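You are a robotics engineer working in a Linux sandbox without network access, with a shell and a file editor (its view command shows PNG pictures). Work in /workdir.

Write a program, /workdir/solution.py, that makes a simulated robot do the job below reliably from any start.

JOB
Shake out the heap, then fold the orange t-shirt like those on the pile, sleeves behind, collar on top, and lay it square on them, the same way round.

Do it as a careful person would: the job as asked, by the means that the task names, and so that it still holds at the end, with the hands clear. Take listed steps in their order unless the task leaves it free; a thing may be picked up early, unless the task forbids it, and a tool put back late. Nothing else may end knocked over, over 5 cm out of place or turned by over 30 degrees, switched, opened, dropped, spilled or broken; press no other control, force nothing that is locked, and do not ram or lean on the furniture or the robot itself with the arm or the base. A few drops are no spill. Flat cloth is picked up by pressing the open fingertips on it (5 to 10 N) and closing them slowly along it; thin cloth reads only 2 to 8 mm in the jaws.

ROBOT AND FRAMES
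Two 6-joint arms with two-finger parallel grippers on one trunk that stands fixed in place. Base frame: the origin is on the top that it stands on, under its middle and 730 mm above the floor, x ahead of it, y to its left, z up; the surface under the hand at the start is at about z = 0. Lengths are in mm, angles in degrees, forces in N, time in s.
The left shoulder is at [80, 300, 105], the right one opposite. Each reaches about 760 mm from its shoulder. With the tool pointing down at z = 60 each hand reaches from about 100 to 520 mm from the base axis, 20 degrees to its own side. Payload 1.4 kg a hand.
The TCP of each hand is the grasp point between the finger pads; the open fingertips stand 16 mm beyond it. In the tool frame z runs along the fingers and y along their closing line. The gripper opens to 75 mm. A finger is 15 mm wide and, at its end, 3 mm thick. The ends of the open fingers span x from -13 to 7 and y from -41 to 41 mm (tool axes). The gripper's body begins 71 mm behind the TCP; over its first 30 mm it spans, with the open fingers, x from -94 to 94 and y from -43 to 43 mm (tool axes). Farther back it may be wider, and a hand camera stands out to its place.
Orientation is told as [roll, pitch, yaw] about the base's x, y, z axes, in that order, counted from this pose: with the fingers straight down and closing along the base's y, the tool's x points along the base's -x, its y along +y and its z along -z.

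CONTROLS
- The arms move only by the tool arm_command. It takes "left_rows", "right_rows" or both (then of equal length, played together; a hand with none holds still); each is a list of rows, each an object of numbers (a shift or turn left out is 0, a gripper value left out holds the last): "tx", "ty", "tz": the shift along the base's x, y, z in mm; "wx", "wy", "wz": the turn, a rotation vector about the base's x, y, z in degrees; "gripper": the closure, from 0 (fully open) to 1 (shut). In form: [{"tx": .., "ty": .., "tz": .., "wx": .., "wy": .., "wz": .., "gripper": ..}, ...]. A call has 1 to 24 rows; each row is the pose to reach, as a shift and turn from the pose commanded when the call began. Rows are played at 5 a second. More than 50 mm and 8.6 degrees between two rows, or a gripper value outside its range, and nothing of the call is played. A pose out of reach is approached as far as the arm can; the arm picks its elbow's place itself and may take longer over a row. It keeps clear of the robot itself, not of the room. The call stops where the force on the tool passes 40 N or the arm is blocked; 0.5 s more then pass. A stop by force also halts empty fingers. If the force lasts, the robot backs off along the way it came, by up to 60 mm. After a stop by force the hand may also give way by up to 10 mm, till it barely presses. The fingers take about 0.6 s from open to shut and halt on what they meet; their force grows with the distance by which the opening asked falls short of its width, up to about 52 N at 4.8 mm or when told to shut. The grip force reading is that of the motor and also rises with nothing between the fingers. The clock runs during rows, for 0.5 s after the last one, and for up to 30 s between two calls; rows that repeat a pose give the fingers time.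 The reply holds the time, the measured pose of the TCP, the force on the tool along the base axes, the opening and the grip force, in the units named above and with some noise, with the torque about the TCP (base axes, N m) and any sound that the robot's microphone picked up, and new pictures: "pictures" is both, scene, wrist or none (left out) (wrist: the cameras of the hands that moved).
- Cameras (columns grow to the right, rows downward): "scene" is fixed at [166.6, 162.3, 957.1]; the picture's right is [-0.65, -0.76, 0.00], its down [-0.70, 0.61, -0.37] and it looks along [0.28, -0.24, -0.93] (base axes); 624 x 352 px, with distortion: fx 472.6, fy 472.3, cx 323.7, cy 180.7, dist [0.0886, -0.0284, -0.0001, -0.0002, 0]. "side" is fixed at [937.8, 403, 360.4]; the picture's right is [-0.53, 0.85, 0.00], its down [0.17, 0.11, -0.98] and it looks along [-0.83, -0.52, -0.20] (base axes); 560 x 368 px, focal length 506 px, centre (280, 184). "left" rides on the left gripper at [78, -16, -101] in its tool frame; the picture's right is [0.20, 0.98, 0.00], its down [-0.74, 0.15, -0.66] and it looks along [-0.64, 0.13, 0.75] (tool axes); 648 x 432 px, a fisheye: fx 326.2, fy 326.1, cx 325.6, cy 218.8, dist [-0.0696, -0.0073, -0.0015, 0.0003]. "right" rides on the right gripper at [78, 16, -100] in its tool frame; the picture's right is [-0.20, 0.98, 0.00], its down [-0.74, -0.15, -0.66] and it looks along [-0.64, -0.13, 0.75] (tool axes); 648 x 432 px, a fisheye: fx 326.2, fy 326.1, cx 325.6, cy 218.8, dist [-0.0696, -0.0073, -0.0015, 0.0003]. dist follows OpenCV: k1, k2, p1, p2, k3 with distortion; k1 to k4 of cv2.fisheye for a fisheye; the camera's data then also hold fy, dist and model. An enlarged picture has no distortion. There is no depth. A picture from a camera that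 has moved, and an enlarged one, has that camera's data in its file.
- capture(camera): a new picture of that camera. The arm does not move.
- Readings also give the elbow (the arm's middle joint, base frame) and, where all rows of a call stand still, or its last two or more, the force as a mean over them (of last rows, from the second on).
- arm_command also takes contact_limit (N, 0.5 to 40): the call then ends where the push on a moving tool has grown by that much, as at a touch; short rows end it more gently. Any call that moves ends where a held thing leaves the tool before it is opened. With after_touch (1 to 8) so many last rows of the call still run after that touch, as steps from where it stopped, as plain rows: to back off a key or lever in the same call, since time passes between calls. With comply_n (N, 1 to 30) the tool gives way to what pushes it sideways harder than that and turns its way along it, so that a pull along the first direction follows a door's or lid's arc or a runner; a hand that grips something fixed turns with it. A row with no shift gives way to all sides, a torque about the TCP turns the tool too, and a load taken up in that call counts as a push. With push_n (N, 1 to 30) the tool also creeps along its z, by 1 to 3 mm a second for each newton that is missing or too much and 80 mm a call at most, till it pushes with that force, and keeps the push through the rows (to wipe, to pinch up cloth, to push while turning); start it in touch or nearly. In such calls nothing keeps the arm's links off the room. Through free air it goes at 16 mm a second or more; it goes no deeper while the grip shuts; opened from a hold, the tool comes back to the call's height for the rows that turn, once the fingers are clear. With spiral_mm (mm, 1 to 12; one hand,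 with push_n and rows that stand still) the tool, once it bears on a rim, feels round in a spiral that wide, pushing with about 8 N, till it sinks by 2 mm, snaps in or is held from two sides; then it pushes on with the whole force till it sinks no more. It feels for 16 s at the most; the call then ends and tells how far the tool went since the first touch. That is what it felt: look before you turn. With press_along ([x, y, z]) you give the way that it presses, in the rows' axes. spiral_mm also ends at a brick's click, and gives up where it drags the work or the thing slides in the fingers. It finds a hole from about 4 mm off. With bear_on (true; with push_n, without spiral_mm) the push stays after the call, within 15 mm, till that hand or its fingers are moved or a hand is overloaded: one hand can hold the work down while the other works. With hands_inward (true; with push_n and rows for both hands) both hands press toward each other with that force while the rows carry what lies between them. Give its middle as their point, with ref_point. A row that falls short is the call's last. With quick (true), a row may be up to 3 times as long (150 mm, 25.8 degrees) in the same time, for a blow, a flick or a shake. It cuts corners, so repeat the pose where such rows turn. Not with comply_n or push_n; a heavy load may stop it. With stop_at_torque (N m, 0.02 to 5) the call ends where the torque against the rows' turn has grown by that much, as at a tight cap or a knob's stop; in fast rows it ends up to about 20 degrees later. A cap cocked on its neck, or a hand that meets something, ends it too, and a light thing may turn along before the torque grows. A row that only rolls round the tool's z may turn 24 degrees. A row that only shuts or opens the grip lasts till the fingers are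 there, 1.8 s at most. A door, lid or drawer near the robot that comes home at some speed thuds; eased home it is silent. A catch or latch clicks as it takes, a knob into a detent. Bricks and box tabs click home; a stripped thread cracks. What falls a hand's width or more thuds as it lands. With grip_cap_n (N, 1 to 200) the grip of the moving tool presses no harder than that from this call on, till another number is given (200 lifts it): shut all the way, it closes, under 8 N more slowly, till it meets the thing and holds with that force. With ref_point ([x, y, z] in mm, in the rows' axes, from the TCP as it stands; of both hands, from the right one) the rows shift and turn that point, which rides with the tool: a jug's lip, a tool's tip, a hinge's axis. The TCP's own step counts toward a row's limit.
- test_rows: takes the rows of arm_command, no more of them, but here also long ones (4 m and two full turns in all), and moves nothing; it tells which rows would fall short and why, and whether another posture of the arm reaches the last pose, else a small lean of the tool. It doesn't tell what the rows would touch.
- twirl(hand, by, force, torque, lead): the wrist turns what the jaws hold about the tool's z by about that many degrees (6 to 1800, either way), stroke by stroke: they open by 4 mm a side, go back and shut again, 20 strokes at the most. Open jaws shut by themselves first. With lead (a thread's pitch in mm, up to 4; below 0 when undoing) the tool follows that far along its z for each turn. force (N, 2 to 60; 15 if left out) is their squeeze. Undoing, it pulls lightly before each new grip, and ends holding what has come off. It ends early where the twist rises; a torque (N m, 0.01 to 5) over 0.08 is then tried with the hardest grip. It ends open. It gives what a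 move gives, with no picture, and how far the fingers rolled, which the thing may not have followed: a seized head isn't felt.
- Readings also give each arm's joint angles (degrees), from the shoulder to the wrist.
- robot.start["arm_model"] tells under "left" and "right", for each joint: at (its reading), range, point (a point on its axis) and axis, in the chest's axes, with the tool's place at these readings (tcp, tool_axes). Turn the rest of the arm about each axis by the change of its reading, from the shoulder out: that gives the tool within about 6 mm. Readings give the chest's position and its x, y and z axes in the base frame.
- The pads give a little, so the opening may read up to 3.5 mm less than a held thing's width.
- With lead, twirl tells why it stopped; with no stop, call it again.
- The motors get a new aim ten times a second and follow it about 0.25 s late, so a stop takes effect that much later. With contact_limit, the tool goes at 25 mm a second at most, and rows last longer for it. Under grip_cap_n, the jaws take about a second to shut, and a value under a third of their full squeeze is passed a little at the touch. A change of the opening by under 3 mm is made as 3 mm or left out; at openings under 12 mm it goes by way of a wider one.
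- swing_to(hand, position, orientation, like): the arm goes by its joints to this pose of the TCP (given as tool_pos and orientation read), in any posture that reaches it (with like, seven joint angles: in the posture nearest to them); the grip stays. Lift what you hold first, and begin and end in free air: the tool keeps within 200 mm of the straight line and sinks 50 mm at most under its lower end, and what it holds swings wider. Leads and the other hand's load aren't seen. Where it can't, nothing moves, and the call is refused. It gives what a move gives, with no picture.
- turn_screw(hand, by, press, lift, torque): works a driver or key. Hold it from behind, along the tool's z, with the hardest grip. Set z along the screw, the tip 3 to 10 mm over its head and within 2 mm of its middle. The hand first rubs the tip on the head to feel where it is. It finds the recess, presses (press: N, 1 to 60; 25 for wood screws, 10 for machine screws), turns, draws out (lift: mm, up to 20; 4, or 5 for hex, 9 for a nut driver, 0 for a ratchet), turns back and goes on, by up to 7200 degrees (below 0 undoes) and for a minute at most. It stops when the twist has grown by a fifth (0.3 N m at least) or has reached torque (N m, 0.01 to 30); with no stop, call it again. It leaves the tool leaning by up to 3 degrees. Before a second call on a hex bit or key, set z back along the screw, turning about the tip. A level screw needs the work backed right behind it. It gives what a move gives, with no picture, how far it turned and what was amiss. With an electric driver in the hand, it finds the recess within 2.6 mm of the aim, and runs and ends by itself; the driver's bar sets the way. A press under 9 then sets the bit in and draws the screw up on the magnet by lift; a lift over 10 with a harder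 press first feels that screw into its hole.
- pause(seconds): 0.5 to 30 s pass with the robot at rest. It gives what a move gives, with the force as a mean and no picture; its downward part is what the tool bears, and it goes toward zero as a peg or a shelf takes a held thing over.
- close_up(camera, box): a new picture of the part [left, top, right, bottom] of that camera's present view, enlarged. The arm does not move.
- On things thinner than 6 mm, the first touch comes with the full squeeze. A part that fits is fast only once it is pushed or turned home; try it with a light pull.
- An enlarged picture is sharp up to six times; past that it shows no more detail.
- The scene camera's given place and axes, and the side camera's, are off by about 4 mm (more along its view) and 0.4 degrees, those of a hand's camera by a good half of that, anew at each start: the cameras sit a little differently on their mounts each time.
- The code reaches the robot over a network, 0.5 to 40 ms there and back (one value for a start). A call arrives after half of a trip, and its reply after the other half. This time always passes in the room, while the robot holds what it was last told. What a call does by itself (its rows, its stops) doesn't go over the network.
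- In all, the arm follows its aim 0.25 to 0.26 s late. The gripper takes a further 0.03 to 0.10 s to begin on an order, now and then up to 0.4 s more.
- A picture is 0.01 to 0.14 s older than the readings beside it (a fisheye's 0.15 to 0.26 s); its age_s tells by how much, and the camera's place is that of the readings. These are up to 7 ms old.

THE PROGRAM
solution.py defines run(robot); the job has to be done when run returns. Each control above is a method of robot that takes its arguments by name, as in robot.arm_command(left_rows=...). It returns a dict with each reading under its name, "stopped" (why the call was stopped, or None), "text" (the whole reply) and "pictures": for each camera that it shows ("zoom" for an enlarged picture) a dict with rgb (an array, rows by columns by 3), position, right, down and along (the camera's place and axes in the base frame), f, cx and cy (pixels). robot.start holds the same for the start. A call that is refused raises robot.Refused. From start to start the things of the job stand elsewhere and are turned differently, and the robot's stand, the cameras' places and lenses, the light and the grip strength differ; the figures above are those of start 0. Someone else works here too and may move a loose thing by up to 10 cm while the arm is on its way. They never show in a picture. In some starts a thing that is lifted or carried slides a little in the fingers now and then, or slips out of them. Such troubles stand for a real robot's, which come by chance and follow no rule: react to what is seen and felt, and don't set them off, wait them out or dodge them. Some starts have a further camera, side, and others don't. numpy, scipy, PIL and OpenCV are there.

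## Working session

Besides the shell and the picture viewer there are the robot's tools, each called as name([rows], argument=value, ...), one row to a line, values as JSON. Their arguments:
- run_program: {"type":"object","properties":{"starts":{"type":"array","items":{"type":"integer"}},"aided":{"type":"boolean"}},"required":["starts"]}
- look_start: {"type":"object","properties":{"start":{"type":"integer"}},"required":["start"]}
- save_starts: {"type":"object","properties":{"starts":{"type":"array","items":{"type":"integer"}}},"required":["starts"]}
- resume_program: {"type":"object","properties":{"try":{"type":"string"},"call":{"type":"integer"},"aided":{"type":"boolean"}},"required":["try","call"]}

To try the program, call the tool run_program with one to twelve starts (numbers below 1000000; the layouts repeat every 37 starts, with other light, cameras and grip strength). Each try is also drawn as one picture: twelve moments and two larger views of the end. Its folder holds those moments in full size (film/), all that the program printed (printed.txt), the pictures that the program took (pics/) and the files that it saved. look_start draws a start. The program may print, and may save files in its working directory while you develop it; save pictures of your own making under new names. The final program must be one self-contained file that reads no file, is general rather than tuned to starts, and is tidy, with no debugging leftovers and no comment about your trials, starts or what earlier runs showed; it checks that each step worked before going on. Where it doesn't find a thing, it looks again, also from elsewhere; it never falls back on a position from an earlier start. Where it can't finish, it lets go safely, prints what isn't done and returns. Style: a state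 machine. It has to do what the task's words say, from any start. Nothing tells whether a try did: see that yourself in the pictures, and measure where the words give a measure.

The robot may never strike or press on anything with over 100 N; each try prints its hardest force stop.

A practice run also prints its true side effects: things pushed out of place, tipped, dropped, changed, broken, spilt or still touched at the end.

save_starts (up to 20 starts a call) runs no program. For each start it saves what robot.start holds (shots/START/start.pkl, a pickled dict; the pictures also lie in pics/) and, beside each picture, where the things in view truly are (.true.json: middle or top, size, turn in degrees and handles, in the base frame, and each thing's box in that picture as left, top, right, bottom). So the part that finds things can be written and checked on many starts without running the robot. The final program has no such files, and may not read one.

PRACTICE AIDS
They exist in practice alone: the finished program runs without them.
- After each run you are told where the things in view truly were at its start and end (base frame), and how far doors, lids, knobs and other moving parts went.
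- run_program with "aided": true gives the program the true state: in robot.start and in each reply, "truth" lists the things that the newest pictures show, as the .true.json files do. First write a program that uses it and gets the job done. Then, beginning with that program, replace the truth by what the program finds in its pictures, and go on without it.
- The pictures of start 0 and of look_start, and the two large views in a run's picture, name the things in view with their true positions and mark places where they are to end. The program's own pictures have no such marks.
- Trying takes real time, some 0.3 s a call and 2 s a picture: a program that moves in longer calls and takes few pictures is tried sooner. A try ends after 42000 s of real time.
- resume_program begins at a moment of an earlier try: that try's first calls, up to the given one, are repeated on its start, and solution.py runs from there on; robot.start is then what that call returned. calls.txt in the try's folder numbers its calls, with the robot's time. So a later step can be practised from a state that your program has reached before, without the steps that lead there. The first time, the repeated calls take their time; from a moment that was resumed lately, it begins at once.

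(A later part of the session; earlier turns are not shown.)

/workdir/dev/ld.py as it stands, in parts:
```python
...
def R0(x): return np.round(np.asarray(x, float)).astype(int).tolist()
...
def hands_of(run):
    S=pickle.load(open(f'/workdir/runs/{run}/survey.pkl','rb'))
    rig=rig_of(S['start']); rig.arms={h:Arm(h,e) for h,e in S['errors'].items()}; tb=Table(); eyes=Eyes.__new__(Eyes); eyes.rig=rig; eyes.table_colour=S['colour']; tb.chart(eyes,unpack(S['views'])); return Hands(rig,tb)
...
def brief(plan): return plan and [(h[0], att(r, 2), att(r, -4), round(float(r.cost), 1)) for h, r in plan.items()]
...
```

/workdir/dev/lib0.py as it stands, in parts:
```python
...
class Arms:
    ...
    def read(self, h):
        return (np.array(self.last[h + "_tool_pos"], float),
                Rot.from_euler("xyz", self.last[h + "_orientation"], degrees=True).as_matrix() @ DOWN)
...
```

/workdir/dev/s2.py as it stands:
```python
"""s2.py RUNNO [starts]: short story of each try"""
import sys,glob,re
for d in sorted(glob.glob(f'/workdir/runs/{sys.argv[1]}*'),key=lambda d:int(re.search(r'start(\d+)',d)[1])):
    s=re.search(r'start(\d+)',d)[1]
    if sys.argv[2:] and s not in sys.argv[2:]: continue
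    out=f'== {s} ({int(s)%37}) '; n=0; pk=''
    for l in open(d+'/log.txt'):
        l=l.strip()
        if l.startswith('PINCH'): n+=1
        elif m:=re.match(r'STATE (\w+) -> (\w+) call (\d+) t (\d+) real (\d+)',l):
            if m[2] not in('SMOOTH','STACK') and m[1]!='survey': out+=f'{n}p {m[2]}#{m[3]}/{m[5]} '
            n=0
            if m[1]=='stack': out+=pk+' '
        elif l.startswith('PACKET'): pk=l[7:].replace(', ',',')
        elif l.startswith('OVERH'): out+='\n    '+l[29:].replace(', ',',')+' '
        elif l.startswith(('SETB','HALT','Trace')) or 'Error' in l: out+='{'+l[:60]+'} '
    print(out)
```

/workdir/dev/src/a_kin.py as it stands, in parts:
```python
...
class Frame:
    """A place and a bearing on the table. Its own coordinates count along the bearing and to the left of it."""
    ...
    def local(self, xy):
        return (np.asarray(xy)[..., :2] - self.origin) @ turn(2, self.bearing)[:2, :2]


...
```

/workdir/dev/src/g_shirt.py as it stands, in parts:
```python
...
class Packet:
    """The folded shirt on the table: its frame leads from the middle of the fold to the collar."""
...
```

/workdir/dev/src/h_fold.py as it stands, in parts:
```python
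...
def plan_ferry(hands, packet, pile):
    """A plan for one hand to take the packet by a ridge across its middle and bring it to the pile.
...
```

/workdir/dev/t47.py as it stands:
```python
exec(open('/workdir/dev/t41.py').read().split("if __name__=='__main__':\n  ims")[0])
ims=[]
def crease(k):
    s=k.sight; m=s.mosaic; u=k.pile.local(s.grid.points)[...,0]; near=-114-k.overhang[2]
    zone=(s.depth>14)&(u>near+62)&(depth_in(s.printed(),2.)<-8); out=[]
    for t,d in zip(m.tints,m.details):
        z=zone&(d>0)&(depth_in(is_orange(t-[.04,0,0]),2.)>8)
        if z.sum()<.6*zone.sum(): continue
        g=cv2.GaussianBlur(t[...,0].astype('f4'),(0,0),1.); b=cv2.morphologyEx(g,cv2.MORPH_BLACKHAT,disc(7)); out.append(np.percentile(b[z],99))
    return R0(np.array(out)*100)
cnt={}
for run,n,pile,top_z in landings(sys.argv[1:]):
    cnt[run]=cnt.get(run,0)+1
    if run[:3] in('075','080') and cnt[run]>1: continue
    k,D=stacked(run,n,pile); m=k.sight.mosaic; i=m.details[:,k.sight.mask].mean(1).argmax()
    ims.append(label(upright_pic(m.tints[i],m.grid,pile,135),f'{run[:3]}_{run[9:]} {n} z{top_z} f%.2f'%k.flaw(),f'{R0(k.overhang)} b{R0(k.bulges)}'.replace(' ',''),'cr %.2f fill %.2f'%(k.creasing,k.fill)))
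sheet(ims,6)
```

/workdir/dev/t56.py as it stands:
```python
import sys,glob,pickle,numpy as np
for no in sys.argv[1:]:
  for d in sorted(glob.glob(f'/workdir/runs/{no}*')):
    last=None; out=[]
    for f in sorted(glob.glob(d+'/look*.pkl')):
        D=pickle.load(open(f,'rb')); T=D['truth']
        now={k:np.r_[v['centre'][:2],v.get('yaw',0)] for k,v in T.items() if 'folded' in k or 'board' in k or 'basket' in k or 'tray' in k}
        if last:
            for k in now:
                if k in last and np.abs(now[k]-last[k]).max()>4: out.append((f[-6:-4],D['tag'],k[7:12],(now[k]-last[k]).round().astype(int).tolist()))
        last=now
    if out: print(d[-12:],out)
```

```bash
cd /workdir/dev; cat > t58.py <<'E'
__name__='x'; exec(open('/workdir/dev/t6.py').read()); __name__='__main__'
C=[(226,(296,168,129.),(-118,262,92.)),(228,(410,-177,214.1),(122,-528,172.6)),(239,(438,-144,210.9),(198,-554,179.3)),(239,(396,-58,240.1),(197,-554,178.2)),(247,(375,107,133.8),(-152,180,148.)),(247,(407,113,143.8),(-152,180,148.)),(252,(408,96,142.7),(-172,158,139.6)),(254,(312,68,165.6),(-62,478,58.1))]
def one(c):
    s,pk,pl=c; H=hands_of(f'095_start{s}'); g=Frame(np.array(pk[:2]),pk[2]); pile=Frame(np.array(pl[:2]),pl[2]); t=time.time()
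    p=plan_ferry(H,Packet(None,g,226.,180.,np.array([88,88.])),pile)
    r=p and next(iter(p.values())); print(s,brief(p),p and (R0(pile.local(r.stroke.way[-1])),r.stroke.way[-1,2]),'%.0fs'%(time.time()-t),flush=True)
import multiprocessing as mp
with mp.Pool(2) as p: p.map(one,C,1)
E
python3 t58.py
```

```text
228 [('r', (0, 0, 0), (0, -40, 0), 10.7)] ([10, -28], np.float64(280.0)) 2s
226 [('l', (0, -10, 0), (0, -40, 0), 9.6)] ([10, -22], np.float64(280.0)) 2s
239 [('r', (0, -10, 0), (0, -40, 0), 8.1)] ([10, -22], np.float64(280.0)) 2s
239 [('r', (0, 10, 0), (0, -40, 0), 13.4)] ([10, -34], np.float64(280.0)) 2s
247 [('l', (0, -10, 0), (0, -30, 0), 25.4)] ([10, -15], np.float64(220.0)) 2s
247 [('l', (0, -10, 0), (0, -30, 0), 25.3)] ([10, -15], np.float64(220.0)) 2s
252 [('l', (0, -10, 0), (0, -40, 0), 24.2)] ([10, -22], np.float64(280.0)) 1s
254 [('l', (0, 20, 0), (0, -50, 0), 35.3)] ([10, -38], np.float64(280.0)) 2s
```

run_program(starts=[263,265,284,291,267,270,272,278,280,283,293,294], aided=true)

```text
start 263: the program ran to its end; ended at 582 s after 324 calls; force stops 0; side effects: none; picture: runs/096_start263/film.png
truly, at the start (base frame, mm): orange t-shirt middle [255.0, 156.0, 32.0], its own corners (two of the hem, then the upper outer ends) [[212.0, 168.0, 2.0], [274.0, 172.0, 1.0], [353.0, 175.0, 1.0], [231.0, 95.0, 1.0]], the middle of its top edge [286.0, 172.0, 51.0], 19% lying open; small wash basket middle [625.0, -77.0, 33.0], turned 165.0 degrees
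truly, at the end (base frame, mm): orange t-shirt middle [-122.0, 270.0, 66.0], its own corners (two of the hem, then the upper outer ends) [[-127.0, 242.0, 66.0], [-194.0, 252.0, 67.0], [-86.0, 302.0, 67.0], [-172.0, 247.0, 68.0]], the middle of its top edge [-137.0, 162.0, 51.0], 24% lying open
The shirt's edges lie -8, 2, 5, -7 mm beyond the pile's and its collar 12 mm aside; its worst flaw is 71% of what is allowed.

start 265: the program ran to its end; ended at 473 s after 278 calls; force stops 0; side effects: none; picture: runs/096_start265/film.png
truly, at the start (base frame, mm): orange t-shirt middle [189.0, -123.0, 31.0], its own corners (two of the hem, then the upper outer ends) [[122.0, -125.0, 2.0], [177.0, -120.0, 2.0], [223.0, -217.0, 1.0], [133.0, -47.0, 1.0]], the middle of its top edge [292.0, -132.0, 2.0], 21% lying open; small wash basket middle [439.0, 245.0, 33.0], turned -86.0 degrees; folded blue t-shirt middle [125.0, -533.0, 39.0], turned -98.0 degrees; folded white t-shirt middle [122.0, -546.0, 18.0], turned -101.0 degrees; linen board middle [123.0, -537.0, 4.0], turned -99.0 degrees
truly, at the end (base frame, mm): orange t-shirt middle [102.0, -526.0, 67.0], its own corners (two of the hem, then the upper outer ends) [[143.0, -556.0, 65.0], [181.0, -536.0, 51.0], [148.0, -499.0, 80.0], [84.0, -523.0, 80.0]], the middle of its top edge [208.0, -532.0, 52.0], 27% lying open; folded blue t-shirt middle [125.0, -533.0, 39.0], turned -98.0 degrees; folded white t-shirt middle [122.0, -546.0, 18.0], turned -101.0 degrees; linen board middle [123.0, -537.0, 4.0], turned -99.0 degrees
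The shirt's edges lie -10, -12, -13, 12 mm beyond the pile's and its collar -1 mm aside; its worst flaw is 141% of what is allowed.
The shirt's edges lie -6, 9, 5, -3 mm beyond the pile's and its collar 9 mm aside; its worst flaw is 126% of what is allowed.
The shirt's edges lie 11, 12, -4, -4 mm beyond the pile's and its collar 9 mm aside; its worst flaw is 95% of what is allowed.
The shirt's edges lie 5, -3, -3, 11 mm beyond the pile's and its collar 7 mm aside; its worst flaw is 81% of what is allowed.

start 284: the program ran to its end; ended at 497 s after 285 calls; force stops 0; side effects: none; picture: runs/096_start284/film.png
truly, at the start (base frame, mm): orange t-shirt middle [205.0, 390.0, 32.0], its own corners (two of the hem, then the upper outer ends) [[163.0, 374.0, 2.0], [211.0, 414.0, 1.0], [272.0, 464.0, 1.0], [223.0, 327.0, 1.0]], the middle of its top edge [220.0, 422.0, 51.0], 19% lying open; small wash basket middle [635.0, 477.0, 33.0], turned -143.0 degrees
truly, at the end (base frame, mm): orange t-shirt middle [-175.0, 196.0, 68.0], its own corners (two of the hem, then the upper outer ends) [[-118.0, 161.0, 57.0], [-130.0, 170.0, 57.0], [-167.0, 239.0, 78.0], [-160.0, 288.0, 52.0]], the middle of its top edge [-86.0, 146.0, 51.0], 24% lying open
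The shirt's edges lie -23, 8, -5, 2 mm beyond the pile's and its collar 6 mm aside; its worst flaw is 114% of what is allowed.
The shirt's edges lie 4, 5, -20, 2 mm beyond the pile's and its collar 8 mm aside; its worst flaw is 86% of what is allowed.

start 291: the program ran to its end; ended at 1014 s after 524 calls; force stops 1, the hardest at 44 N; side effects: none; picture: runs/096_start291/film.png
truly, at the start (base frame, mm): orange t-shirt middle [226.0, 146.0, 32.0], its own corners (two of the hem, then the upper outer ends) [[251.0, 109.0, 2.0], [201.0, 147.0, 1.0], [140.0, 196.0, 1.0], [284.0, 177.0, 1.0]], the middle of its top edge [192.0, 154.0, 51.0], 20% lying open; small wash basket middle [344.0, -269.0, 33.0], turned 146.0 degrees
truly, at the end (base frame, mm): orange t-shirt middle [-58.0, 495.0, 66.0], its own corners (two of the hem, then the upper outer ends) [[-95.0, 446.0, 72.0], [-91.0, 453.0, 60.0], [-19.0, 456.0, 81.0], [-90.0, 509.0, 75.0]], the middle of its top edge [-104.0, 406.0, 51.0], 24% lying open; folded blue t-shirt middle [-63.0, 477.0, 39.0], turned 147.0 degrees; folded white t-shirt middle [-68.0, 478.0, 18.0], turned 145.0 degrees; linen board middle [-67.0, 480.0, 4.0], turned 146.0 degrees; small wash basket middle [345.0, -269.0, 33.0], turned 146.0 degrees
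Looking again, because the shirt clings to a finger.
Starting over, because the folded shirt (208 by 178 mm) is not like the others.
The shirt's edges lie -2, -5, 1, -1 mm beyond the pile's and its collar -4 mm aside; its worst flaw is 84% of what is allowed.

start 267: the program ran to its end; ended at 1403 s after 711 calls; force stops 1, the hardest at 61 N; side effects: none; picture: runs/096_start267/film.png
truly, at the start (base frame, mm): orange t-shirt middle [335.0, -212.0, 32.0], its own corners (two of the hem, then the upper outer ends) [[351.0, -170.0, 2.0], [348.0, -233.0, 1.0], [343.0, -311.0, 1.0], [276.0, -182.0, 1.0]], the middle of its top edge [347.0, -244.0, 51.0], 19% lying open; folded blue t-shirt middle [421.0, 155.0, 39.0], turned 98.0 degrees; folded white t-shirt middle [419.0, 157.0, 18.0], turned 95.0 degrees; linen board middle [422.0, 160.0, 4.0], turned 96.0 degrees
truly, at the end (base frame, mm): orange t-shirt middle [323.0, -254.0, 16.0], its own corners (two of the hem, then the upper outer ends) [[236.0, -278.0, 12.0], [269.0, -266.0, 7.0], [326.0, -298.0, 20.0], [350.0, -305.0, 9.0]], the middle of its top edge [219.0, -296.0, 2.0], 26% lying open; small wash basket middle [54.0, -571.0, 33.0], turned 67.0 degrees; folded blue t-shirt middle [422.0, 155.0, 39.0], turned 98.0 degrees; folded white t-shirt middle [420.0, 158.0, 18.0], turned 95.0 degrees; linen board middle [422.0, 160.0, 4.0], turned 96.0 degrees
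Looking again, because a hand has not caught all layers.
The shirt's edges lie -8, 11, 2, 1 mm beyond the pile's and its collar 4 mm aside; its worst flaw is 144% of what is allowed.
The shirt's edges lie -10, -3, 5, 4 mm beyond the pile's and its collar -3 mm aside; its worst flaw is 119% of what is allowed.
The shirt's edges lie 17, -5, -19, 5 mm beyond the pile's and its collar 1 mm aside; its worst flaw is 103% of what is allowed.
The shirt's edges lie 20, -13, -28, 4 mm beyond the pile's and its collar -1 mm aside; its worst flaw is 112% of what is allowed.
The shirt's edges lie 17, 6, -27, -1 mm beyond the pile's and its collar -1 mm aside; its worst flaw is 108% of what is allowed.
Starting over, because the shirt does not lie neatly on the pile.
Looking again, because the shirt clings to a finger.
Starting over, because the folded shirt (225 by 198 mm) is not like the others.

start 270: the program ran to its end; ended at 408 s after 246 calls; force stops 0; side effects: none; picture: runs/096_start270/film.png
truly, at the start (base frame, mm): orange t-shirt middle [298.0, -248.0, 32.0], its own corners (two of the hem, then the upper outer ends) [[313.0, -206.0, 2.0], [312.0, -269.0, 1.0], [309.0, -347.0, 1.0], [238.0, -220.0, 1.0]], the middle of its top edge [311.0, -280.0, 51.0], 19% lying open; folded blue t-shirt middle [400.0, 144.0, 39.0], turned 88.0 degrees; folded white t-shirt middle [401.0, 152.0, 18.0], turned 86.0 degrees; linen board middle [402.0, 149.0, 4.0], turned 87.0 degrees; soap mould base middle [274.0, 223.0, -153.0], turned 87.0 degrees; clogged disc pack middle [314.0, -408.0, -181.0], turned 87.0 degrees; cross divider middle [380.0, -118.0, -159.0], turned 87.0 degrees; cross divider middle [346.0, -116.0, -159.0], turned 87.0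 degrees; filter spares board middle [314.0, -408.0, -191.0], turned 87.0 degrees; grooved mould side middle [232.0, -521.0, -167.0], turned 177.0 degrees; mould divider board middle [258.0, -61.0, -189.0], turned 87.0 degrees; long divider middle [263.0, 14.0, -168.0], turned 177.0 degrees; grooved mould side middle [229.0, -576.0, -167.0], turned 177.0 degrees
truly, at the end (base frame, mm): orange t-shirt middle [417.0, 148.0, 65.0], its own corners (two of the hem, then the upper outer ends) [[314.0, 149.0, 53.0], [330.0, 182.0, 53.0], [439.0, 150.0, 64.0], [420.0, 163.0, 60.0]], the middle of its top edge [307.0, 150.0, 61.0], 24% lying open; small wash basket middle [14.0, -608.0, 33.0], turned 79.0 degrees
The shirt's edges lie -7, 8, -11, -12 mm beyond the pile's and its collar -2 mm aside; its worst flaw is 77% of what is allowed.

start 272: the program ran to its end; ended at 1292 s after 681 calls; force stops 1, the hardest at 44 N; side effects: none; picture: runs/096_start272/film.png
truly, at the start (base frame, mm): orange t-shirt middle [435.0, -253.0, 31.0], its own corners (two of the hem, then the upper outer ends) [[502.0, -254.0, 2.0], [447.0, -255.0, 2.0], [406.0, -156.0, 1.0], [487.0, -331.0, 1.0]], the middle of its top edge [333.0, -238.0, 2.0], 21% lying open; folded blue t-shirt middle [473.0, 203.0, 39.0], turned 66.0 degrees; folded white t-shirt middle [479.0, 206.0, 18.0], turned 63.0 degrees; linen board middle [476.0, 207.0, 4.0], turned 65.0 degrees; small wash basket middle [151.0, -614.0, 33.0], turned 93.0 degrees
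truly, at the end (base frame, mm): orange t-shirt middle [489.0, 208.0, 66.0], its own corners (two of the hem, then the upper outer ends) [[432.0, 259.0, 63.0], [436.0, 257.0, 55.0], [451.0, 202.0, 67.0], [492.0, 228.0, 59.0]], the middle of its top edge [395.0, 242.0, 51.0], 24% lying open; small wash basket middle [151.0, -614.0, 33.0], turned 93.0 degrees
The shirt's edges lie 7, 22, 6, -19 mm beyond the pile's and its collar 3 mm aside; its worst flaw is 103% of what is allowed.
The shirt's edges lie 4, 16, 6, 3 mm beyond the pile's and its collar -6 mm aside; its worst flaw is 112% of what is allowed.
The shirt's edges lie 4, 8, 2, 10 mm beyond the pile's and its collar -12 mm aside; its worst flaw is 107% of what is allowed.
The shirt's edges lie 15, 7, -9, 7 mm beyond the pile's and its collar -4 mm aside; its worst flaw is 101% of what is allowed.
The shirt's edges lie 14, 7, -10, 18 mm beyond the pile's and its collar -11 mm aside; its worst flaw is 105% of what is allowed.
Starting over, because the shirt does not lie neatly on the pile.
Looking again, because a hand is empty.
Starting over, because the folded shirt (222 by 216 mm) is not like the others.
Looking again, because a move ended early: stopped in row 21 (left hand): the force on the tool passed its limit at 44 N (the readings are from after the stop); the commanded pose is now the measured one.
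The shirt's edges lie -18, 3, 2, -23 mm beyond the pile's and its collar 19 mm aside; its worst flaw is 91% of what is allowed.
The shirt's edges lie -14, -1, 4, 1 mm beyond the pile's and its collar 6 mm aside; its worst flaw is 85% of what is allowed.

start 278: the program ran to its end; ended at 361 s after 228 calls; force stops 0; side effects: none; picture: runs/096_start278/film.png
truly, at the start (base frame, mm): orange t-shirt middle [412.0, -164.0, 31.0], its own corners (two of the hem, then the upper outer ends) [[479.0, -160.0, 2.0], [424.0, -166.0, 2.0], [375.0, -71.0, 1.0], [470.0, -238.0, 1.0]], the middle of its top edge [309.0, -158.0, 2.0], 21% lying open; folded blue t-shirt middle [460.0, 240.0, 39.0], turned 86.0 degrees; folded white t-shirt middle [462.0, 255.0, 18.0], turned 83.0 degrees; linen board middle [461.0, 245.0, 4.0], turned 85.0 degrees; small wash basket middle [143.0, -575.0, 33.0], turned 90.0 degrees
truly, at the end (base frame, mm): orange t-shirt middle [477.0, 249.0, 65.0], its own corners (two of the hem, then the upper outer ends) [[398.0, 274.0, 57.0], [413.0, 262.0, 58.0], [457.0, 225.0, 75.0], [470.0, 216.0, 59.0]], the middle of its top edge [360.0, 252.0, 51.0], 26% lying open; small wash basket middle [143.0, -575.0, 33.0], turned 90.0 degrees
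The shirt's edges lie 1, 4, 2, -11 mm beyond the pile's and its collar -3 mm aside; its worst flaw is 54% of what is allowed.

start 280: the program ran to its end; ended at 531 s after 301 calls; force stops 0; side effects: none; picture: runs/096_start280/film.png
truly, at the start (base frame, mm): orange t-shirt middle [412.0, -255.0, 32.0], its own corners (two of the hem, then the upper outer ends) [[423.0, -212.0, 2.0], [427.0, -275.0, 1.0], [431.0, -353.0, 1.0], [350.0, -232.0, 1.0]], the middle of its top edge [427.0, -286.0, 51.0], 19% lying open; folded blue t-shirt middle [442.0, 193.0, 39.0], turned 97.0 degrees; folded white t-shirt middle [440.0, 198.0, 18.0], turned 95.0 degrees; linen board middle [442.0, 198.0, 4.0], turned 96.0 degrees; small wash basket middle [178.0, -675.0, 33.0], turned 94.0 degrees
truly, at the end (base frame, mm): orange t-shirt middle [457.0, 195.0, 64.0], its own corners (two of the hem, then the upper outer ends) [[394.0, 181.0, 55.0], [396.0, 209.0, 56.0], [455.0, 160.0, 62.0], [457.0, 207.0, 57.0]], the middle of its top edge [341.0, 181.0, 51.0], 27% lying open; small wash basket middle [178.0, -675.0, 33.0], turned 94.0 degrees
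Looking again, because a hand has not caught all layers.
The shirt's edges lie -5, 1, 5, 13 mm beyond the pile's and its collar 9 mm aside; its worst flaw is 83% of what is allowed.

start 283: the program ran to its end; ended at 334 s after 211 calls; force stops 0; side effects: none; picture: runs/096_start283/film.png
truly, at the start (base frame, mm): orange t-shirt middle [389.0, -177.0, 31.0], its own corners (two of the hem, then the upper outer ends) [[456.0, -179.0, 2.0], [400.0, -180.0, 2.0], [360.0, -80.0, 1.0], [440.0, -256.0, 1.0]], the middle of its top edge [287.0, -161.0, 2.0], 21% lying open; folded blue t-shirt middle [461.0, 231.0, 39.0], turned 102.0 degrees; folded white t-shirt middle [459.0, 233.0, 18.0], turned 99.0 degrees; linen board middle [462.0, 236.0, 4.0], turned 101.0 degrees; small wash basket middle [70.0, -555.0, 33.0], turned 87.0 degrees
truly, at the end (base frame, mm): orange t-shirt middle [472.0, 249.0, 64.0], its own corners (two of the hem, then the upper outer ends) [[392.0, 236.0, 60.0], [413.0, 235.0, 55.0], [447.0, 273.0, 62.0], [474.0, 247.0, 72.0]], the middle of its top edge [356.0, 223.0, 51.0], 27% lying open; small wash basket middle [70.0, -555.0, 33.0], turned 87.0 degrees
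The shirt's edges lie -0, 16, 5, -14 mm beyond the pile's and its collar -0 mm aside; its worst flaw is 63% of what is allowed.

start 293: the program ran to its end; ended at 910 s after 489 calls; force stops 0; side effects: none; picture: runs/096_start293/film.png
truly, at the start (base frame, mm): orange t-shirt middle [376.0, -196.0, 32.0], its own corners (two of the hem, then the upper outer ends) [[359.0, -237.0, 2.0], [363.0, -175.0, 1.0], [368.0, -97.0, 1.0], [435.0, -226.0, 1.0]], the middle of its top edge [364.0, -163.0, 51.0], 20% lying open; folded blue t-shirt middle [476.0, 175.0, 39.0], turned 76.0 degrees; folded white t-shirt middle [480.0, 188.0, 18.0], turned 74.0 degrees; linen board middle [478.0, 180.0, 4.0], turned 75.0 degrees; small wash basket middle [134.0, -557.0, 33.0], turned 98.0 degrees
truly, at the end (base frame, mm): orange t-shirt middle [495.0, 172.0, 65.0], its own corners (two of the hem, then the upper outer ends) [[409.0, 170.0, 57.0], [415.0, 193.0, 56.0], [462.0, 164.0, 80.0], [487.0, 196.0, 62.0]], the middle of its top edge [382.0, 186.0, 51.0], 27% lying open; small wash basket middle [127.0, -559.0, 33.0], turned 98.0 degrees
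The shirt's edges lie -4, 22, 8, -18 mm beyond the pile's and its collar 1 mm aside; its worst flaw is 86% of what is allowed.
The shirt's edges lie 4, 21, 5, 2 mm beyond the pile's and its collar -7 mm aside; its worst flaw is 93% of what is allowed.
The shirt's edges lie -1, 15, 4, 11 mm beyond the pile's and its collar -10 mm aside; its worst flaw is 101% of what is allowed.
Starting over, because the shirt does not lie neatly on the pile.
Looking again, because a hand is empty.
The shirt's edges lie -6, 22, 8, -13 mm beyond the pile's and its collar -10 mm aside; its worst flaw is 90% of what is allowed.
The shirt's edges lie -4, 12, 5, 12 mm beyond the pile's and its collar -17 mm aside; its worst flaw is 94% of what is allowed.
The shirt's edges lie -5, 18, 7, 3 mm beyond the pile's and its collar -13 mm aside; its worst flaw is 83% of what is allowed.

start 294: the program ran to its end; ended at 678 s after 392 calls; force stops 1, the hardest at 40 N; side effects: none; picture: runs/096_start294/film.png
truly, at the start (base frame, mm): orange t-shirt middle [310.0, -265.0, 32.0], its own corners (two of the hem, then the upper outer ends) [[298.0, -308.0, 2.0], [295.0, -245.0, 1.0], [292.0, -167.0, 1.0], [371.0, -289.0, 1.0]], the middle of its top edge [294.0, -233.0, 51.0], 20% lying open; folded blue t-shirt middle [326.0, 158.0, 39.0], turned 114.0 degrees; folded white t-shirt middle [324.0, 166.0, 18.0], turned 111.0 degrees; linen board middle [325.0, 163.0, 4.0], turned 113.0 degrees
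truly, at the end (base frame, mm): orange t-shirt middle [339.0, 181.0, 65.0], its own corners (two of the hem, then the upper outer ends) [[259.0, 97.0, 59.0], [256.0, 129.0, 58.0], [345.0, 193.0, 78.0], [337.0, 176.0, 58.0]], the middle of its top edge [252.0, 144.0, 68.0], 26% lying open; small wash basket middle [24.0, -638.0, 33.0], turned 86.0 degrees
Looking again, because a hand is empty.
Looking again, because the shirt clings to a finger.
The shirt's edges lie -4, 13, -17, -8 mm beyond the pile's and its collar -4 mm aside; its worst flaw is 143% of what is allowed.
Looking again, because the shirt clings to a finger.
The shirt's edges lie -3, -5, -22, 12 mm beyond the pile's and its collar -15 mm aside; its worst flaw is 108% of what is allowed.
Looking again, because a move ended early: stopped in row 11 (left hand): the force on the tool passed its limit at 40 N (the readings are from after the stop); the commanded pose is now the measured one.
The shirt's edges lie -2, -7, -23, 15 mm beyond the pile's and its collar -14 mm aside; its worst flaw is 139% of what is allowed.
The shirt's edges lie -8, 28, -11, -10 mm beyond the pile's and its collar -11 mm aside; its worst flaw is 110% of what is allowed.
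The shirt's edges lie 2, 19, -11, -10 mm beyond the pile's and its collar -6 mm aside; its worst flaw is 83% of what is allowed.
```

```bash
cd /workdir/dev; cp -r src src_v14; python3 s2.py 096; python3 t56.py 096; grep -H -B4 -A3 'force on the tool' ../runs/096*/log.txt | grep -v LOOK | cut -c18-230 | head -60; python3 t47.py 096
```

```text
== 263 (4) 9p FOLD_SIDES#238/2373 4p FOLD_IN_HALF#285/2638 1p SQUARE_UP#311/3047 [392,166] 150.9 [226,168] short 2 fill 0.92 
    [-8,2,5,-7] b [4,4,8,3] skew -1 fill 0.86 collar 12 3.7 sh 15 cr 0.09 flaw 0.71 True 94.0 0p DONE#320/3059 
== 265 (6) 4p FOLD_SIDES#152/995 4p FOLD_IN_HALF#200/1285 1p SQUARE_UP#229/1772 [437,-179] 212.9 [225,177] short -6 fill 0.91 
    [-10,-12,-13,12] b [5,5,9,2] skew 6 fill 0.78 collar -1 5.3 sh 35 cr 0.12 flaw 1.41 True 117.0 
    [-6,9,5,-3] b [5,4,14,3] skew 5 fill 0.79 collar 9 3.8 sh 31 cr 0.09 flaw 1.26 True 101.0 
    [11,12,-4,-4] b [2,5,13,5] skew 1 fill 0.81 collar 9 2.9 sh 9 cr 0.10 flaw 0.95 True 99.0 
    [5,-3,-3,11] b [2,3,15,2] skew 2 fill 0.84 collar 7 2.9 sh 19 cr 0.10 flaw 0.81 True 96.0 3p DONE#275/2246 
== 267 (8) 4p FOLD_SIDES#154/1076 4p FOLD_IN_HALF#201/1376 {SETBACK stack a hand has not caught all layers} [412,-232] 199.0 [211,170] short -10 fill 0.87 1p SQUARE_UP#276/2180 [419,-279] 172.0 [215,164] short -5 fill 0.88 
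    [-8,11,2,1] b [8,8,9,20] skew -9 fill 0.71 collar 4 5.6 sh -9 cr 0.21 flaw 1.44 True 104.0 
    [-10,-3,5,4] b [6,8,11,10] skew -4 fill 0.76 collar -3 5.2 sh -11 cr 0.12 flaw 1.19 True 94.0 
    [17,-5,-19,5] b [12,5,2,8] skew -5 fill 0.80 collar 1 8.3 sh -36 cr 0.15 flaw 1.03 True 85.0 
    [20,-13,-28,4] b [5,2,2,1] skew 1 fill 0.86 collar -1 7.8 sh -36 cr 0.17 flaw 1.12 True 90.0 
    [17,6,-27,-1] b [6,2,2,1] skew -5 fill 0.83 collar -1 7.7 sh -27 cr 0.15 flaw 1.08 True 91.0 4p SHAKE_OUT#345/2808 {SETBACK spread_by_tips the shirt clings to a finger} {SETBACK shake_out the shirt clings to a finger} 7p FOLD_SIDES#467/3863 4p FOLD_IN_HALF#512/4062 0p SHAKE_OUT#535/4243 [321,-308] 175.7 [225,198] short 35 fill 0.80 8p FOLD_SIDES#659/5569 4p FOLD_IN_HALF#706/5783 {HALT time} 
== 270 (11) 4p FOLD_SIDES#158/1120 4p FOLD_IN_HALF#201/1436 1p SQUARE_UP#233/1885 [400,-217] 185.7 [213,187] short -20 fill 0.90 
    [-7,8,-11,-12] b [1,3,2,2] skew 1 fill 0.86 collar -2 6.2 sh -22 cr 0.13 flaw 0.77 True 94.0 0p DONE#243/1897 
== 272 (13) 2p FOLD_SIDES#128/638 4p FOLD_IN_HALF#171/942 1p SQUARE_UP#209/1564 [411,-171] 222.6 [218,175] short -3 fill 0.90 
    [7,22,6,-19] b [3,7,15,3] skew 5 fill 0.79 collar 3 4.1 sh -1 cr 0.15 flaw 1.03 True 93.0 
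    [4,16,6,3] b [3,8,13,6] skew 6 fill 0.78 collar -6 3.2 sh 1 cr 0.15 flaw 1.12 True 90.0 
    [4,8,2,10] b [3,2,15,6] skew 4 fill 0.79 collar -12 2.8 sh -5 cr 0.21 flaw 1.07 True 93.0 
    [15,7,-9,7] b [2,4,14,6] skew 2 fill 0.80 collar -4 4.3 sh -12 cr 0.23 flaw 1.01 True 89.0 
    [14,7,-10,18] b [1,3,16,9] skew 3 fill 0.79 collar -11 2.8 sh -6 cr 0.17 flaw 1.05 True 86.0 4p SHAKE_OUT#275/2219 4p FOLD_SIDES#359/3118 {SETBACK fold_sides a hand is empty} 5p FOLD_IN_HALF#417/3355 0p SHAKE_OUT#431/3452 [477,-184] 212.1 [222,216] short -10 fill 0.86 {SETBACK spread_by_hem a move ended early: stopped in row 21 } {SETBACK turn_face_down a move ended early: stopped in row 21} {SETBACK shake_out a move ended early: stopped in row 21 (lef} 9p FOLD_SIDES#581/4620 4p FOLD_IN_HALF#630/4863 1p SQUARE_UP#658/5166 [434,-185] 206.2 [219,170] short -0 fill 0.90 
    [-18,3,2,-23] b [1,5,7,3] skew 1 fill 0.87 collar 19 5.2 sh 1 cr 0.15 flaw 0.91 True 102.0 
    [-14,-1,4,1] b [1,4,11,7] skew 3 fill 0.83 collar 6 4.4 sh 5 cr 0.11 flaw 0.85 True 93.0 1p DONE#678/5275 
== 278 (19) 3p FOLD_SIDES#148/909 4p FOLD_IN_HALF#192/1181 1p SQUARE_UP#217/1654 [446,-129] 219.5 [226,180] short -2 fill 0.92 
    [1,4,2,-11] b [1,6,8,3] skew 2 fill 0.89 collar -3 4.3 sh -4 cr 0.13 flaw 0.54 True 94.0 0p DONE#225/1662 
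== 280 (21) 5p FOLD_SIDES#169/1408 4p FOLD_IN_HALF#215/1696 {SETBACK stack a hand has not caught all layers} [429,-223] 205.0 [223,190] short 9 fill 0.90 1p SQUARE_UP#288/2374 [439,-280] 171.3 [220,191] short 12 fill 0.89 
    [-5,1,5,13] b [2,3,7,12] skew -3 fill 0.85 collar 9 3.0 sh 2 cr 0.15 flaw 0.83 True 89.0 0p DONE#298/2386 
== 283 (24) 2p FOLD_SIDES#127/726 4p FOLD_IN_HALF#170/1025 1p SQUARE_UP#198/1516 [435,-189] 201.9 [227,184] short -10 fill 0.95 
    [0,16,5,-14] b [1,6,7,3] skew -0 fill 0.90 collar -0 3.0 sh -5 cr 0.14 flaw 0.63 True 90.0 0p DONE#207/1527 
== 284 (25) 6p FOLD_SIDES#182/1415 4p FOLD_IN_HALF#225/1723 1p SQUARE_UP#262/2219 [418,147] 146.2 [214,175] short 6 fill 0.90 
    [-23,8,-5,2] b [2,5,9,8] skew 2 fill 0.83 collar 6 2.3 sh 23 cr 0.07 flaw 1.14 True 104.0 
    [4,5,-20,2] b [1,2,12,9] skew 2 fill 0.83 collar 8 1.9 sh 5 cr 0.11 flaw 0.86 True 94.0 1p DONE#282/2378 
== 291 (32) {SETBACK spread_by_tips the shirt clings to a finger} {SETBACK shake_out the shirt clings to a finger} 7p FOLD_SIDES#214/2118 4p FOLD_IN_HALF#256/2441 0p SHAKE_OUT#287/2817 [194,-11] 163.4 [208,178] short 51 fill 0.77 8p FOLD_SIDES#417/4158 4p FOLD_IN_HALF#462/4376 [363,84] 197.8 [217,178] short -2 fill 0.95 1p SQUARE_UP#512/4853 [363,22] 163.1 [219,183] short 3 fill 0.93 
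    [-2,-5,1,-1] b [5,1,13,3] skew 3 fill 0.83 collar -4 3.9 sh 16 cr 0.20 flaw 0.84 True 95.0 0p DONE#521/4864 
== 293 (34) 5p FOLD_SIDES#173/1431 4p FOLD_IN_HALF#217/1733 1p SQUARE_UP#244/2174 [411,-166] 215.5 [217,190] short 1 fill 0.90 
    [-4,22,8,-18] b [3,5,11,3] skew 4 fill 0.85 collar 1 2.6 sh 1 cr 0.16 flaw 0.86 True 88.0 
    [4,21,5,2] b [6,8,9,2] skew 7 fill 0.81 collar -7 2.2 sh -0 cr 0.12 flaw 0.93 True 87.0 
    [-1,15,4,11] b [2,4,10,2] skew 6 fill 0.83 collar -10 2.4 sh -10 cr 0.12 flaw 1.01 True 84.0 2p SHAKE_OUT#279/2443 4p FOLD_SIDES#360/3176 {SETBACK fold_sides a hand is empty} 5p FOLD_IN_HALF#417/3438 1p SQUARE_UP#451/3763 [318,-243] 219.1 [208,191] short 15 fill 0.88 
    [-6,22,8,-13] b [5,9,10,1] skew 2 fill 0.84 collar -10 4.2 sh -1 cr 0.12 flaw 0.90 True 89.0 
    [-4,12,5,12] b [1,8,11,5] skew 5 fill 0.81 collar -17 2.3 sh -3 cr 0.12 flaw 0.94 True 89.0 
    [-5,18,7,3] b [2,7,12,1] skew 2 fill 0.85 collar -13 2.9 sh -4 cr 0.15 flaw 0.83 True 94.0 2p DONE#486/3958 
== 294 (35) 6p FOLD_SIDES#196/1550 {SETBACK fold_sides a hand is empty} 5p FOLD_IN_HALF#253/1917 [285,-236] 188.2 [195,190] short 14 fill 0.88 {SETBACK stack the shirt clings to a finger} 1p SQUARE_UP#324/2735 [411,216] 214.0 [214,178] short -11 fill 0.74 
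    [-4,13,-17,-8] b [2,21,2,7] skew 1 fill 0.80 collar -4 5.6 sh -4 cr 0.29 flaw 1.43 True 101.0 {SETBACK square_up the shirt clings to a finger} 
    [-3,-5,-22,12] b [2,15,1,5] skew 4 fill 0.78 collar -15 4.1 sh -5 cr 0.17 flaw 1.08 True 106.0 {SETBACK square_up a move ended early: stopped in row 11 (lef} 
    [-2,-7,-23,15] b [3,20,1,8] skew 5 fill 0.72 collar -14 4.2 sh -9 cr 0.30 flaw 1.39 True 103.0 
    [-8,28,-11,-10] b [8,12,1,4] skew 5 fill 0.78 collar -11 3.9 sh -10 cr 0.17 flaw 1.10 True 98.0 
    [2,19,-11,-10] b [10,2,2,7] skew 2 fill 0.83 collar -6 3.8 sh -25 cr 0.19 flaw 0.83 True 98.0 4p DONE#389/3340 
096_start263 [('04', '4 #159 spread_by_tips ', 'ash b', [0, -7, 1])]
096_start293 [('04', '4 #158 spread_by_hem ', 'ash b', [-7, -2, 0]), ('18', '18 #360 fold_sides ', 'blue ', [5, 1, 1]), ('18', '18 #360 fold_sides ', 'white', [5, 1, 1]), ('18', '18 #360 fold_sides ', 'oard', [6, 2, 1])]
096_start294 [('15', '15 #324 square_up ', 'blue ', [-9, 8, 4]), ('15', '15 #324 square_up ', 'white', [-10, 10, 4]), ('18', '18 #365 square_up ', 'ash b', [-7, -4, 0])]
267/log.txt-  #361 t=640.4 (+1.6, 5 rows, real 3015) l [173, -149, 37] F[2, -4, 1] w3.8 r [275, -345, 30] F[1, 2, 2] w3.5  
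267/log.txt-  #362 t=641.7 (+1.3, 10 rows, real 3026) l [173, -151, 37] F[0, 1, 0] w28.0 r [274, -350, 28] F[0, 0, 0] w27.6  ODD ["left hand out of reach, approached as far as the arm can: row 1 (row 1: the arm ca
267/log.txt-SETBACK spread_by_tips the shirt clings to a finger
267/log.txt-SETBACK shake_out the shirt clings to a finger
267/log.txt:  #363 t=643.4 (+1.7, 5 rows, real 3043) l [165, -142, 27] F[0, 2, 0] w1.8 r [272, -346, 23] F[0, 0, 5] w3.8 STOPPED stopped in row 5 (right hand): the force on the tool passed its limit at 61 N (the r
267/log.txt-  #365 t=647.4 (+3.0, 10 rows, real 3072) l [166, -142, 161] F[1, 1, -1] w0.0 r [271, -346, 147] F[0, 0, 0] w0.0  
267/log.txt-  #366 t=649.9 (+2.5, 10 rows, real 3074) l [184, 501, 342] F[1, 0, 0] w0.0 r [182, -506, 332] F[1, -1, 1] w0.0  
267/log.txt-  #369 t=654.1 (+2.6, 10 rows, real 3077) l [521, 94, 343] F[0, 1, -1] w0.0 r [178, -504, 342] F[-1, 1, 0] w0.0  

272/log.txt-  #504 t=926.4 (+2.3, 9 rows, real 4020) l [177, 509, 332] F[1, 0, 0] w0.0 r [343, -223, 317] F[0, 1, 1] w0.0  
272/log.txt-BODY [489, -67] -164 len 306 k 4.2 [154, 157, 160, 159, 158, 153, 152] [155, 154, 156, 156, 157, 157, 199]
272/log.txt-PINCH [('l', (0, 0, 0), (0, 0, -15), 5.9), ('r', (15, 0, 0), (15, 0, 0), 5.2)] [0, 0]
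272/log.txt:  #506 t=932.7 (+6.3, 24 rows, real 4034) l [442, 75, 18] F[-2, 1, 0] w27.3 r [513, -203, 22] F[3, 1, 2] w30.4 STOPPED stopped in row 21 (left hand): the force on the tool passed its limit at 44 N (the
272/log.txt:SETBACK spread_by_hem a move ended early: stopped in row 21 (left hand): the force on the tool passed its limit at 44 N (the readings are from after the stop); the commanded pose is now the measured on
272/log.txt:SETBACK turn_face_down a move ended early: stopped in row 21 (left hand): the force on the tool passed its limit at 44 N (the readings are from after the stop); the commanded pose is now the measured o
272/log.txt:SETBACK shake_out a move ended early: stopped in row 21 (left hand): the force on the tool passed its limit at 44 N (the readings are from after the stop); the commanded pose is now the measured one
272/log.txt-  #508 t=936.0 (+2.3, 7 rows, real 4056) l [440, 74, 17] F[2, -3, 1] w3.5 r [512, -203, 23] F[2, 0, 2] w3.9  
272/log.txt-  #509 t=940.0 (+4.0, 14 rows, real 4067) l [436, 77, 151] F[0, -2, 0] w0.0 r [504, -206, 164] F[-1, 0, -1] w0.0  
272/log.txt-  #510 t=942.4 (+2.4, 9 rows, real 4069) l [181, 505, 342] F[0, 0, 1] w0.0 r [180, -504, 340] F[-1, -1, -1] w0.0  

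291/log.txt-  #96 t=118.1 (+1.5, 5 rows, real 449) l [256, 250, 39] F[2, -1, 4] w7.3 r [186, -15, 32] F[1, 1, 2] w4.0  
291/log.txt-  #97 t=119.5 (+1.4, 8 rows, real 470) l [258, 248, 41] F[-1, -1, 0] w31.4 r [184, -20, 32] F[0, 1, 1] w28.1  ODD ["left hand out of reach, approached as far as the arm can: row 1 (row 1: the arm can't
291/log.txt-SETBACK spread_by_tips the shirt clings to a finger
291/log.txt-SETBACK shake_out the shirt clings to a finger
291/log.txt:  #98 t=121.1 (+1.6, 4 rows, real 497) l [303, 226, 28] F[2, 1, 4] w7.9 r [183, -23, 25] F[0, 0, 3] w3.6 STOPPED stopped in row 4 (left hand): the force on the tool passed its limit at 44 N (the readin
291/log.txt-  #100 t=125.7 (+3.6, 12 rows, real 547) l [292, 231, 148] F[0, 0, 0] w0.0 r [183, -23, 146] F[0, 0, 1] w0.0  
291/log.txt-  #101 t=128.4 (+2.7, 11 rows, real 548) l [195, 497, 314] F[0, -1, -2] w0.0 r [220, -486, 316] F[2, -1, 2] w0.0  
291/log.txt-  #102 t=129.2 (+0.8, 1 rows, real 549) l [169, 510, 330] F[0, -1, -2] w0.0 r [177, -504, 333] F[0, 0, -1] w0.0  

294/log.txt-NOTE pulls [(-1, -8), (24, 30), (-10, 16)] [86, 78, 72, 67, 62, 56] [106, 103, 97, 96, 98, 102]
294/log.txt-LACKS ([[-72, -53, 64], [-67, -34, 56], [39, -12, 85], [27, -11, 61]], [-60, -36])
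294/log.txt-PINCH [('l', (0, 0, 0), (0, 0, 0), 0.0)] [-6]
294/log.txt:  #351 t=614.8 (+3.2, 21 rows, real 3066) l [282, 180, 70] F[0, 0, 1] w60.2 r [165, -478, 280] F[0, 0, 0] w0.0 STOPPED stopped in row 11 (left hand): the force on the tool passed its limit at 40 N (the
294/log.txt:SETBACK square_up a move ended early: stopped in row 11 (left hand): the force on the tool passed its limit at 40 N (the readings are from after the stop); the commanded pose is now the measured one
294/log.txt-  #353 t=619.3 (+3.5, 14 rows, real 3112) l [286, 175, 74] F[0, 0, 2] w6.6 r [178, -485, 43] F[0, 0, 0] w0.0  
294/log.txt-  #354 t=622.8 (+3.5, 10 rows, real 3131) l [279, 180, 148] F[0, 0, 0] w0.0 r [178, -483, 151] F[0, 1, 0] w0.0  
294/log.txt-  #355 t=624.3 (+1.5, 5 rows, real 3132) l [178, 506, 340] F[1, -1, -2] w0.0 r [177, -507, 341] F[0, 0, -1] w0.0  
```

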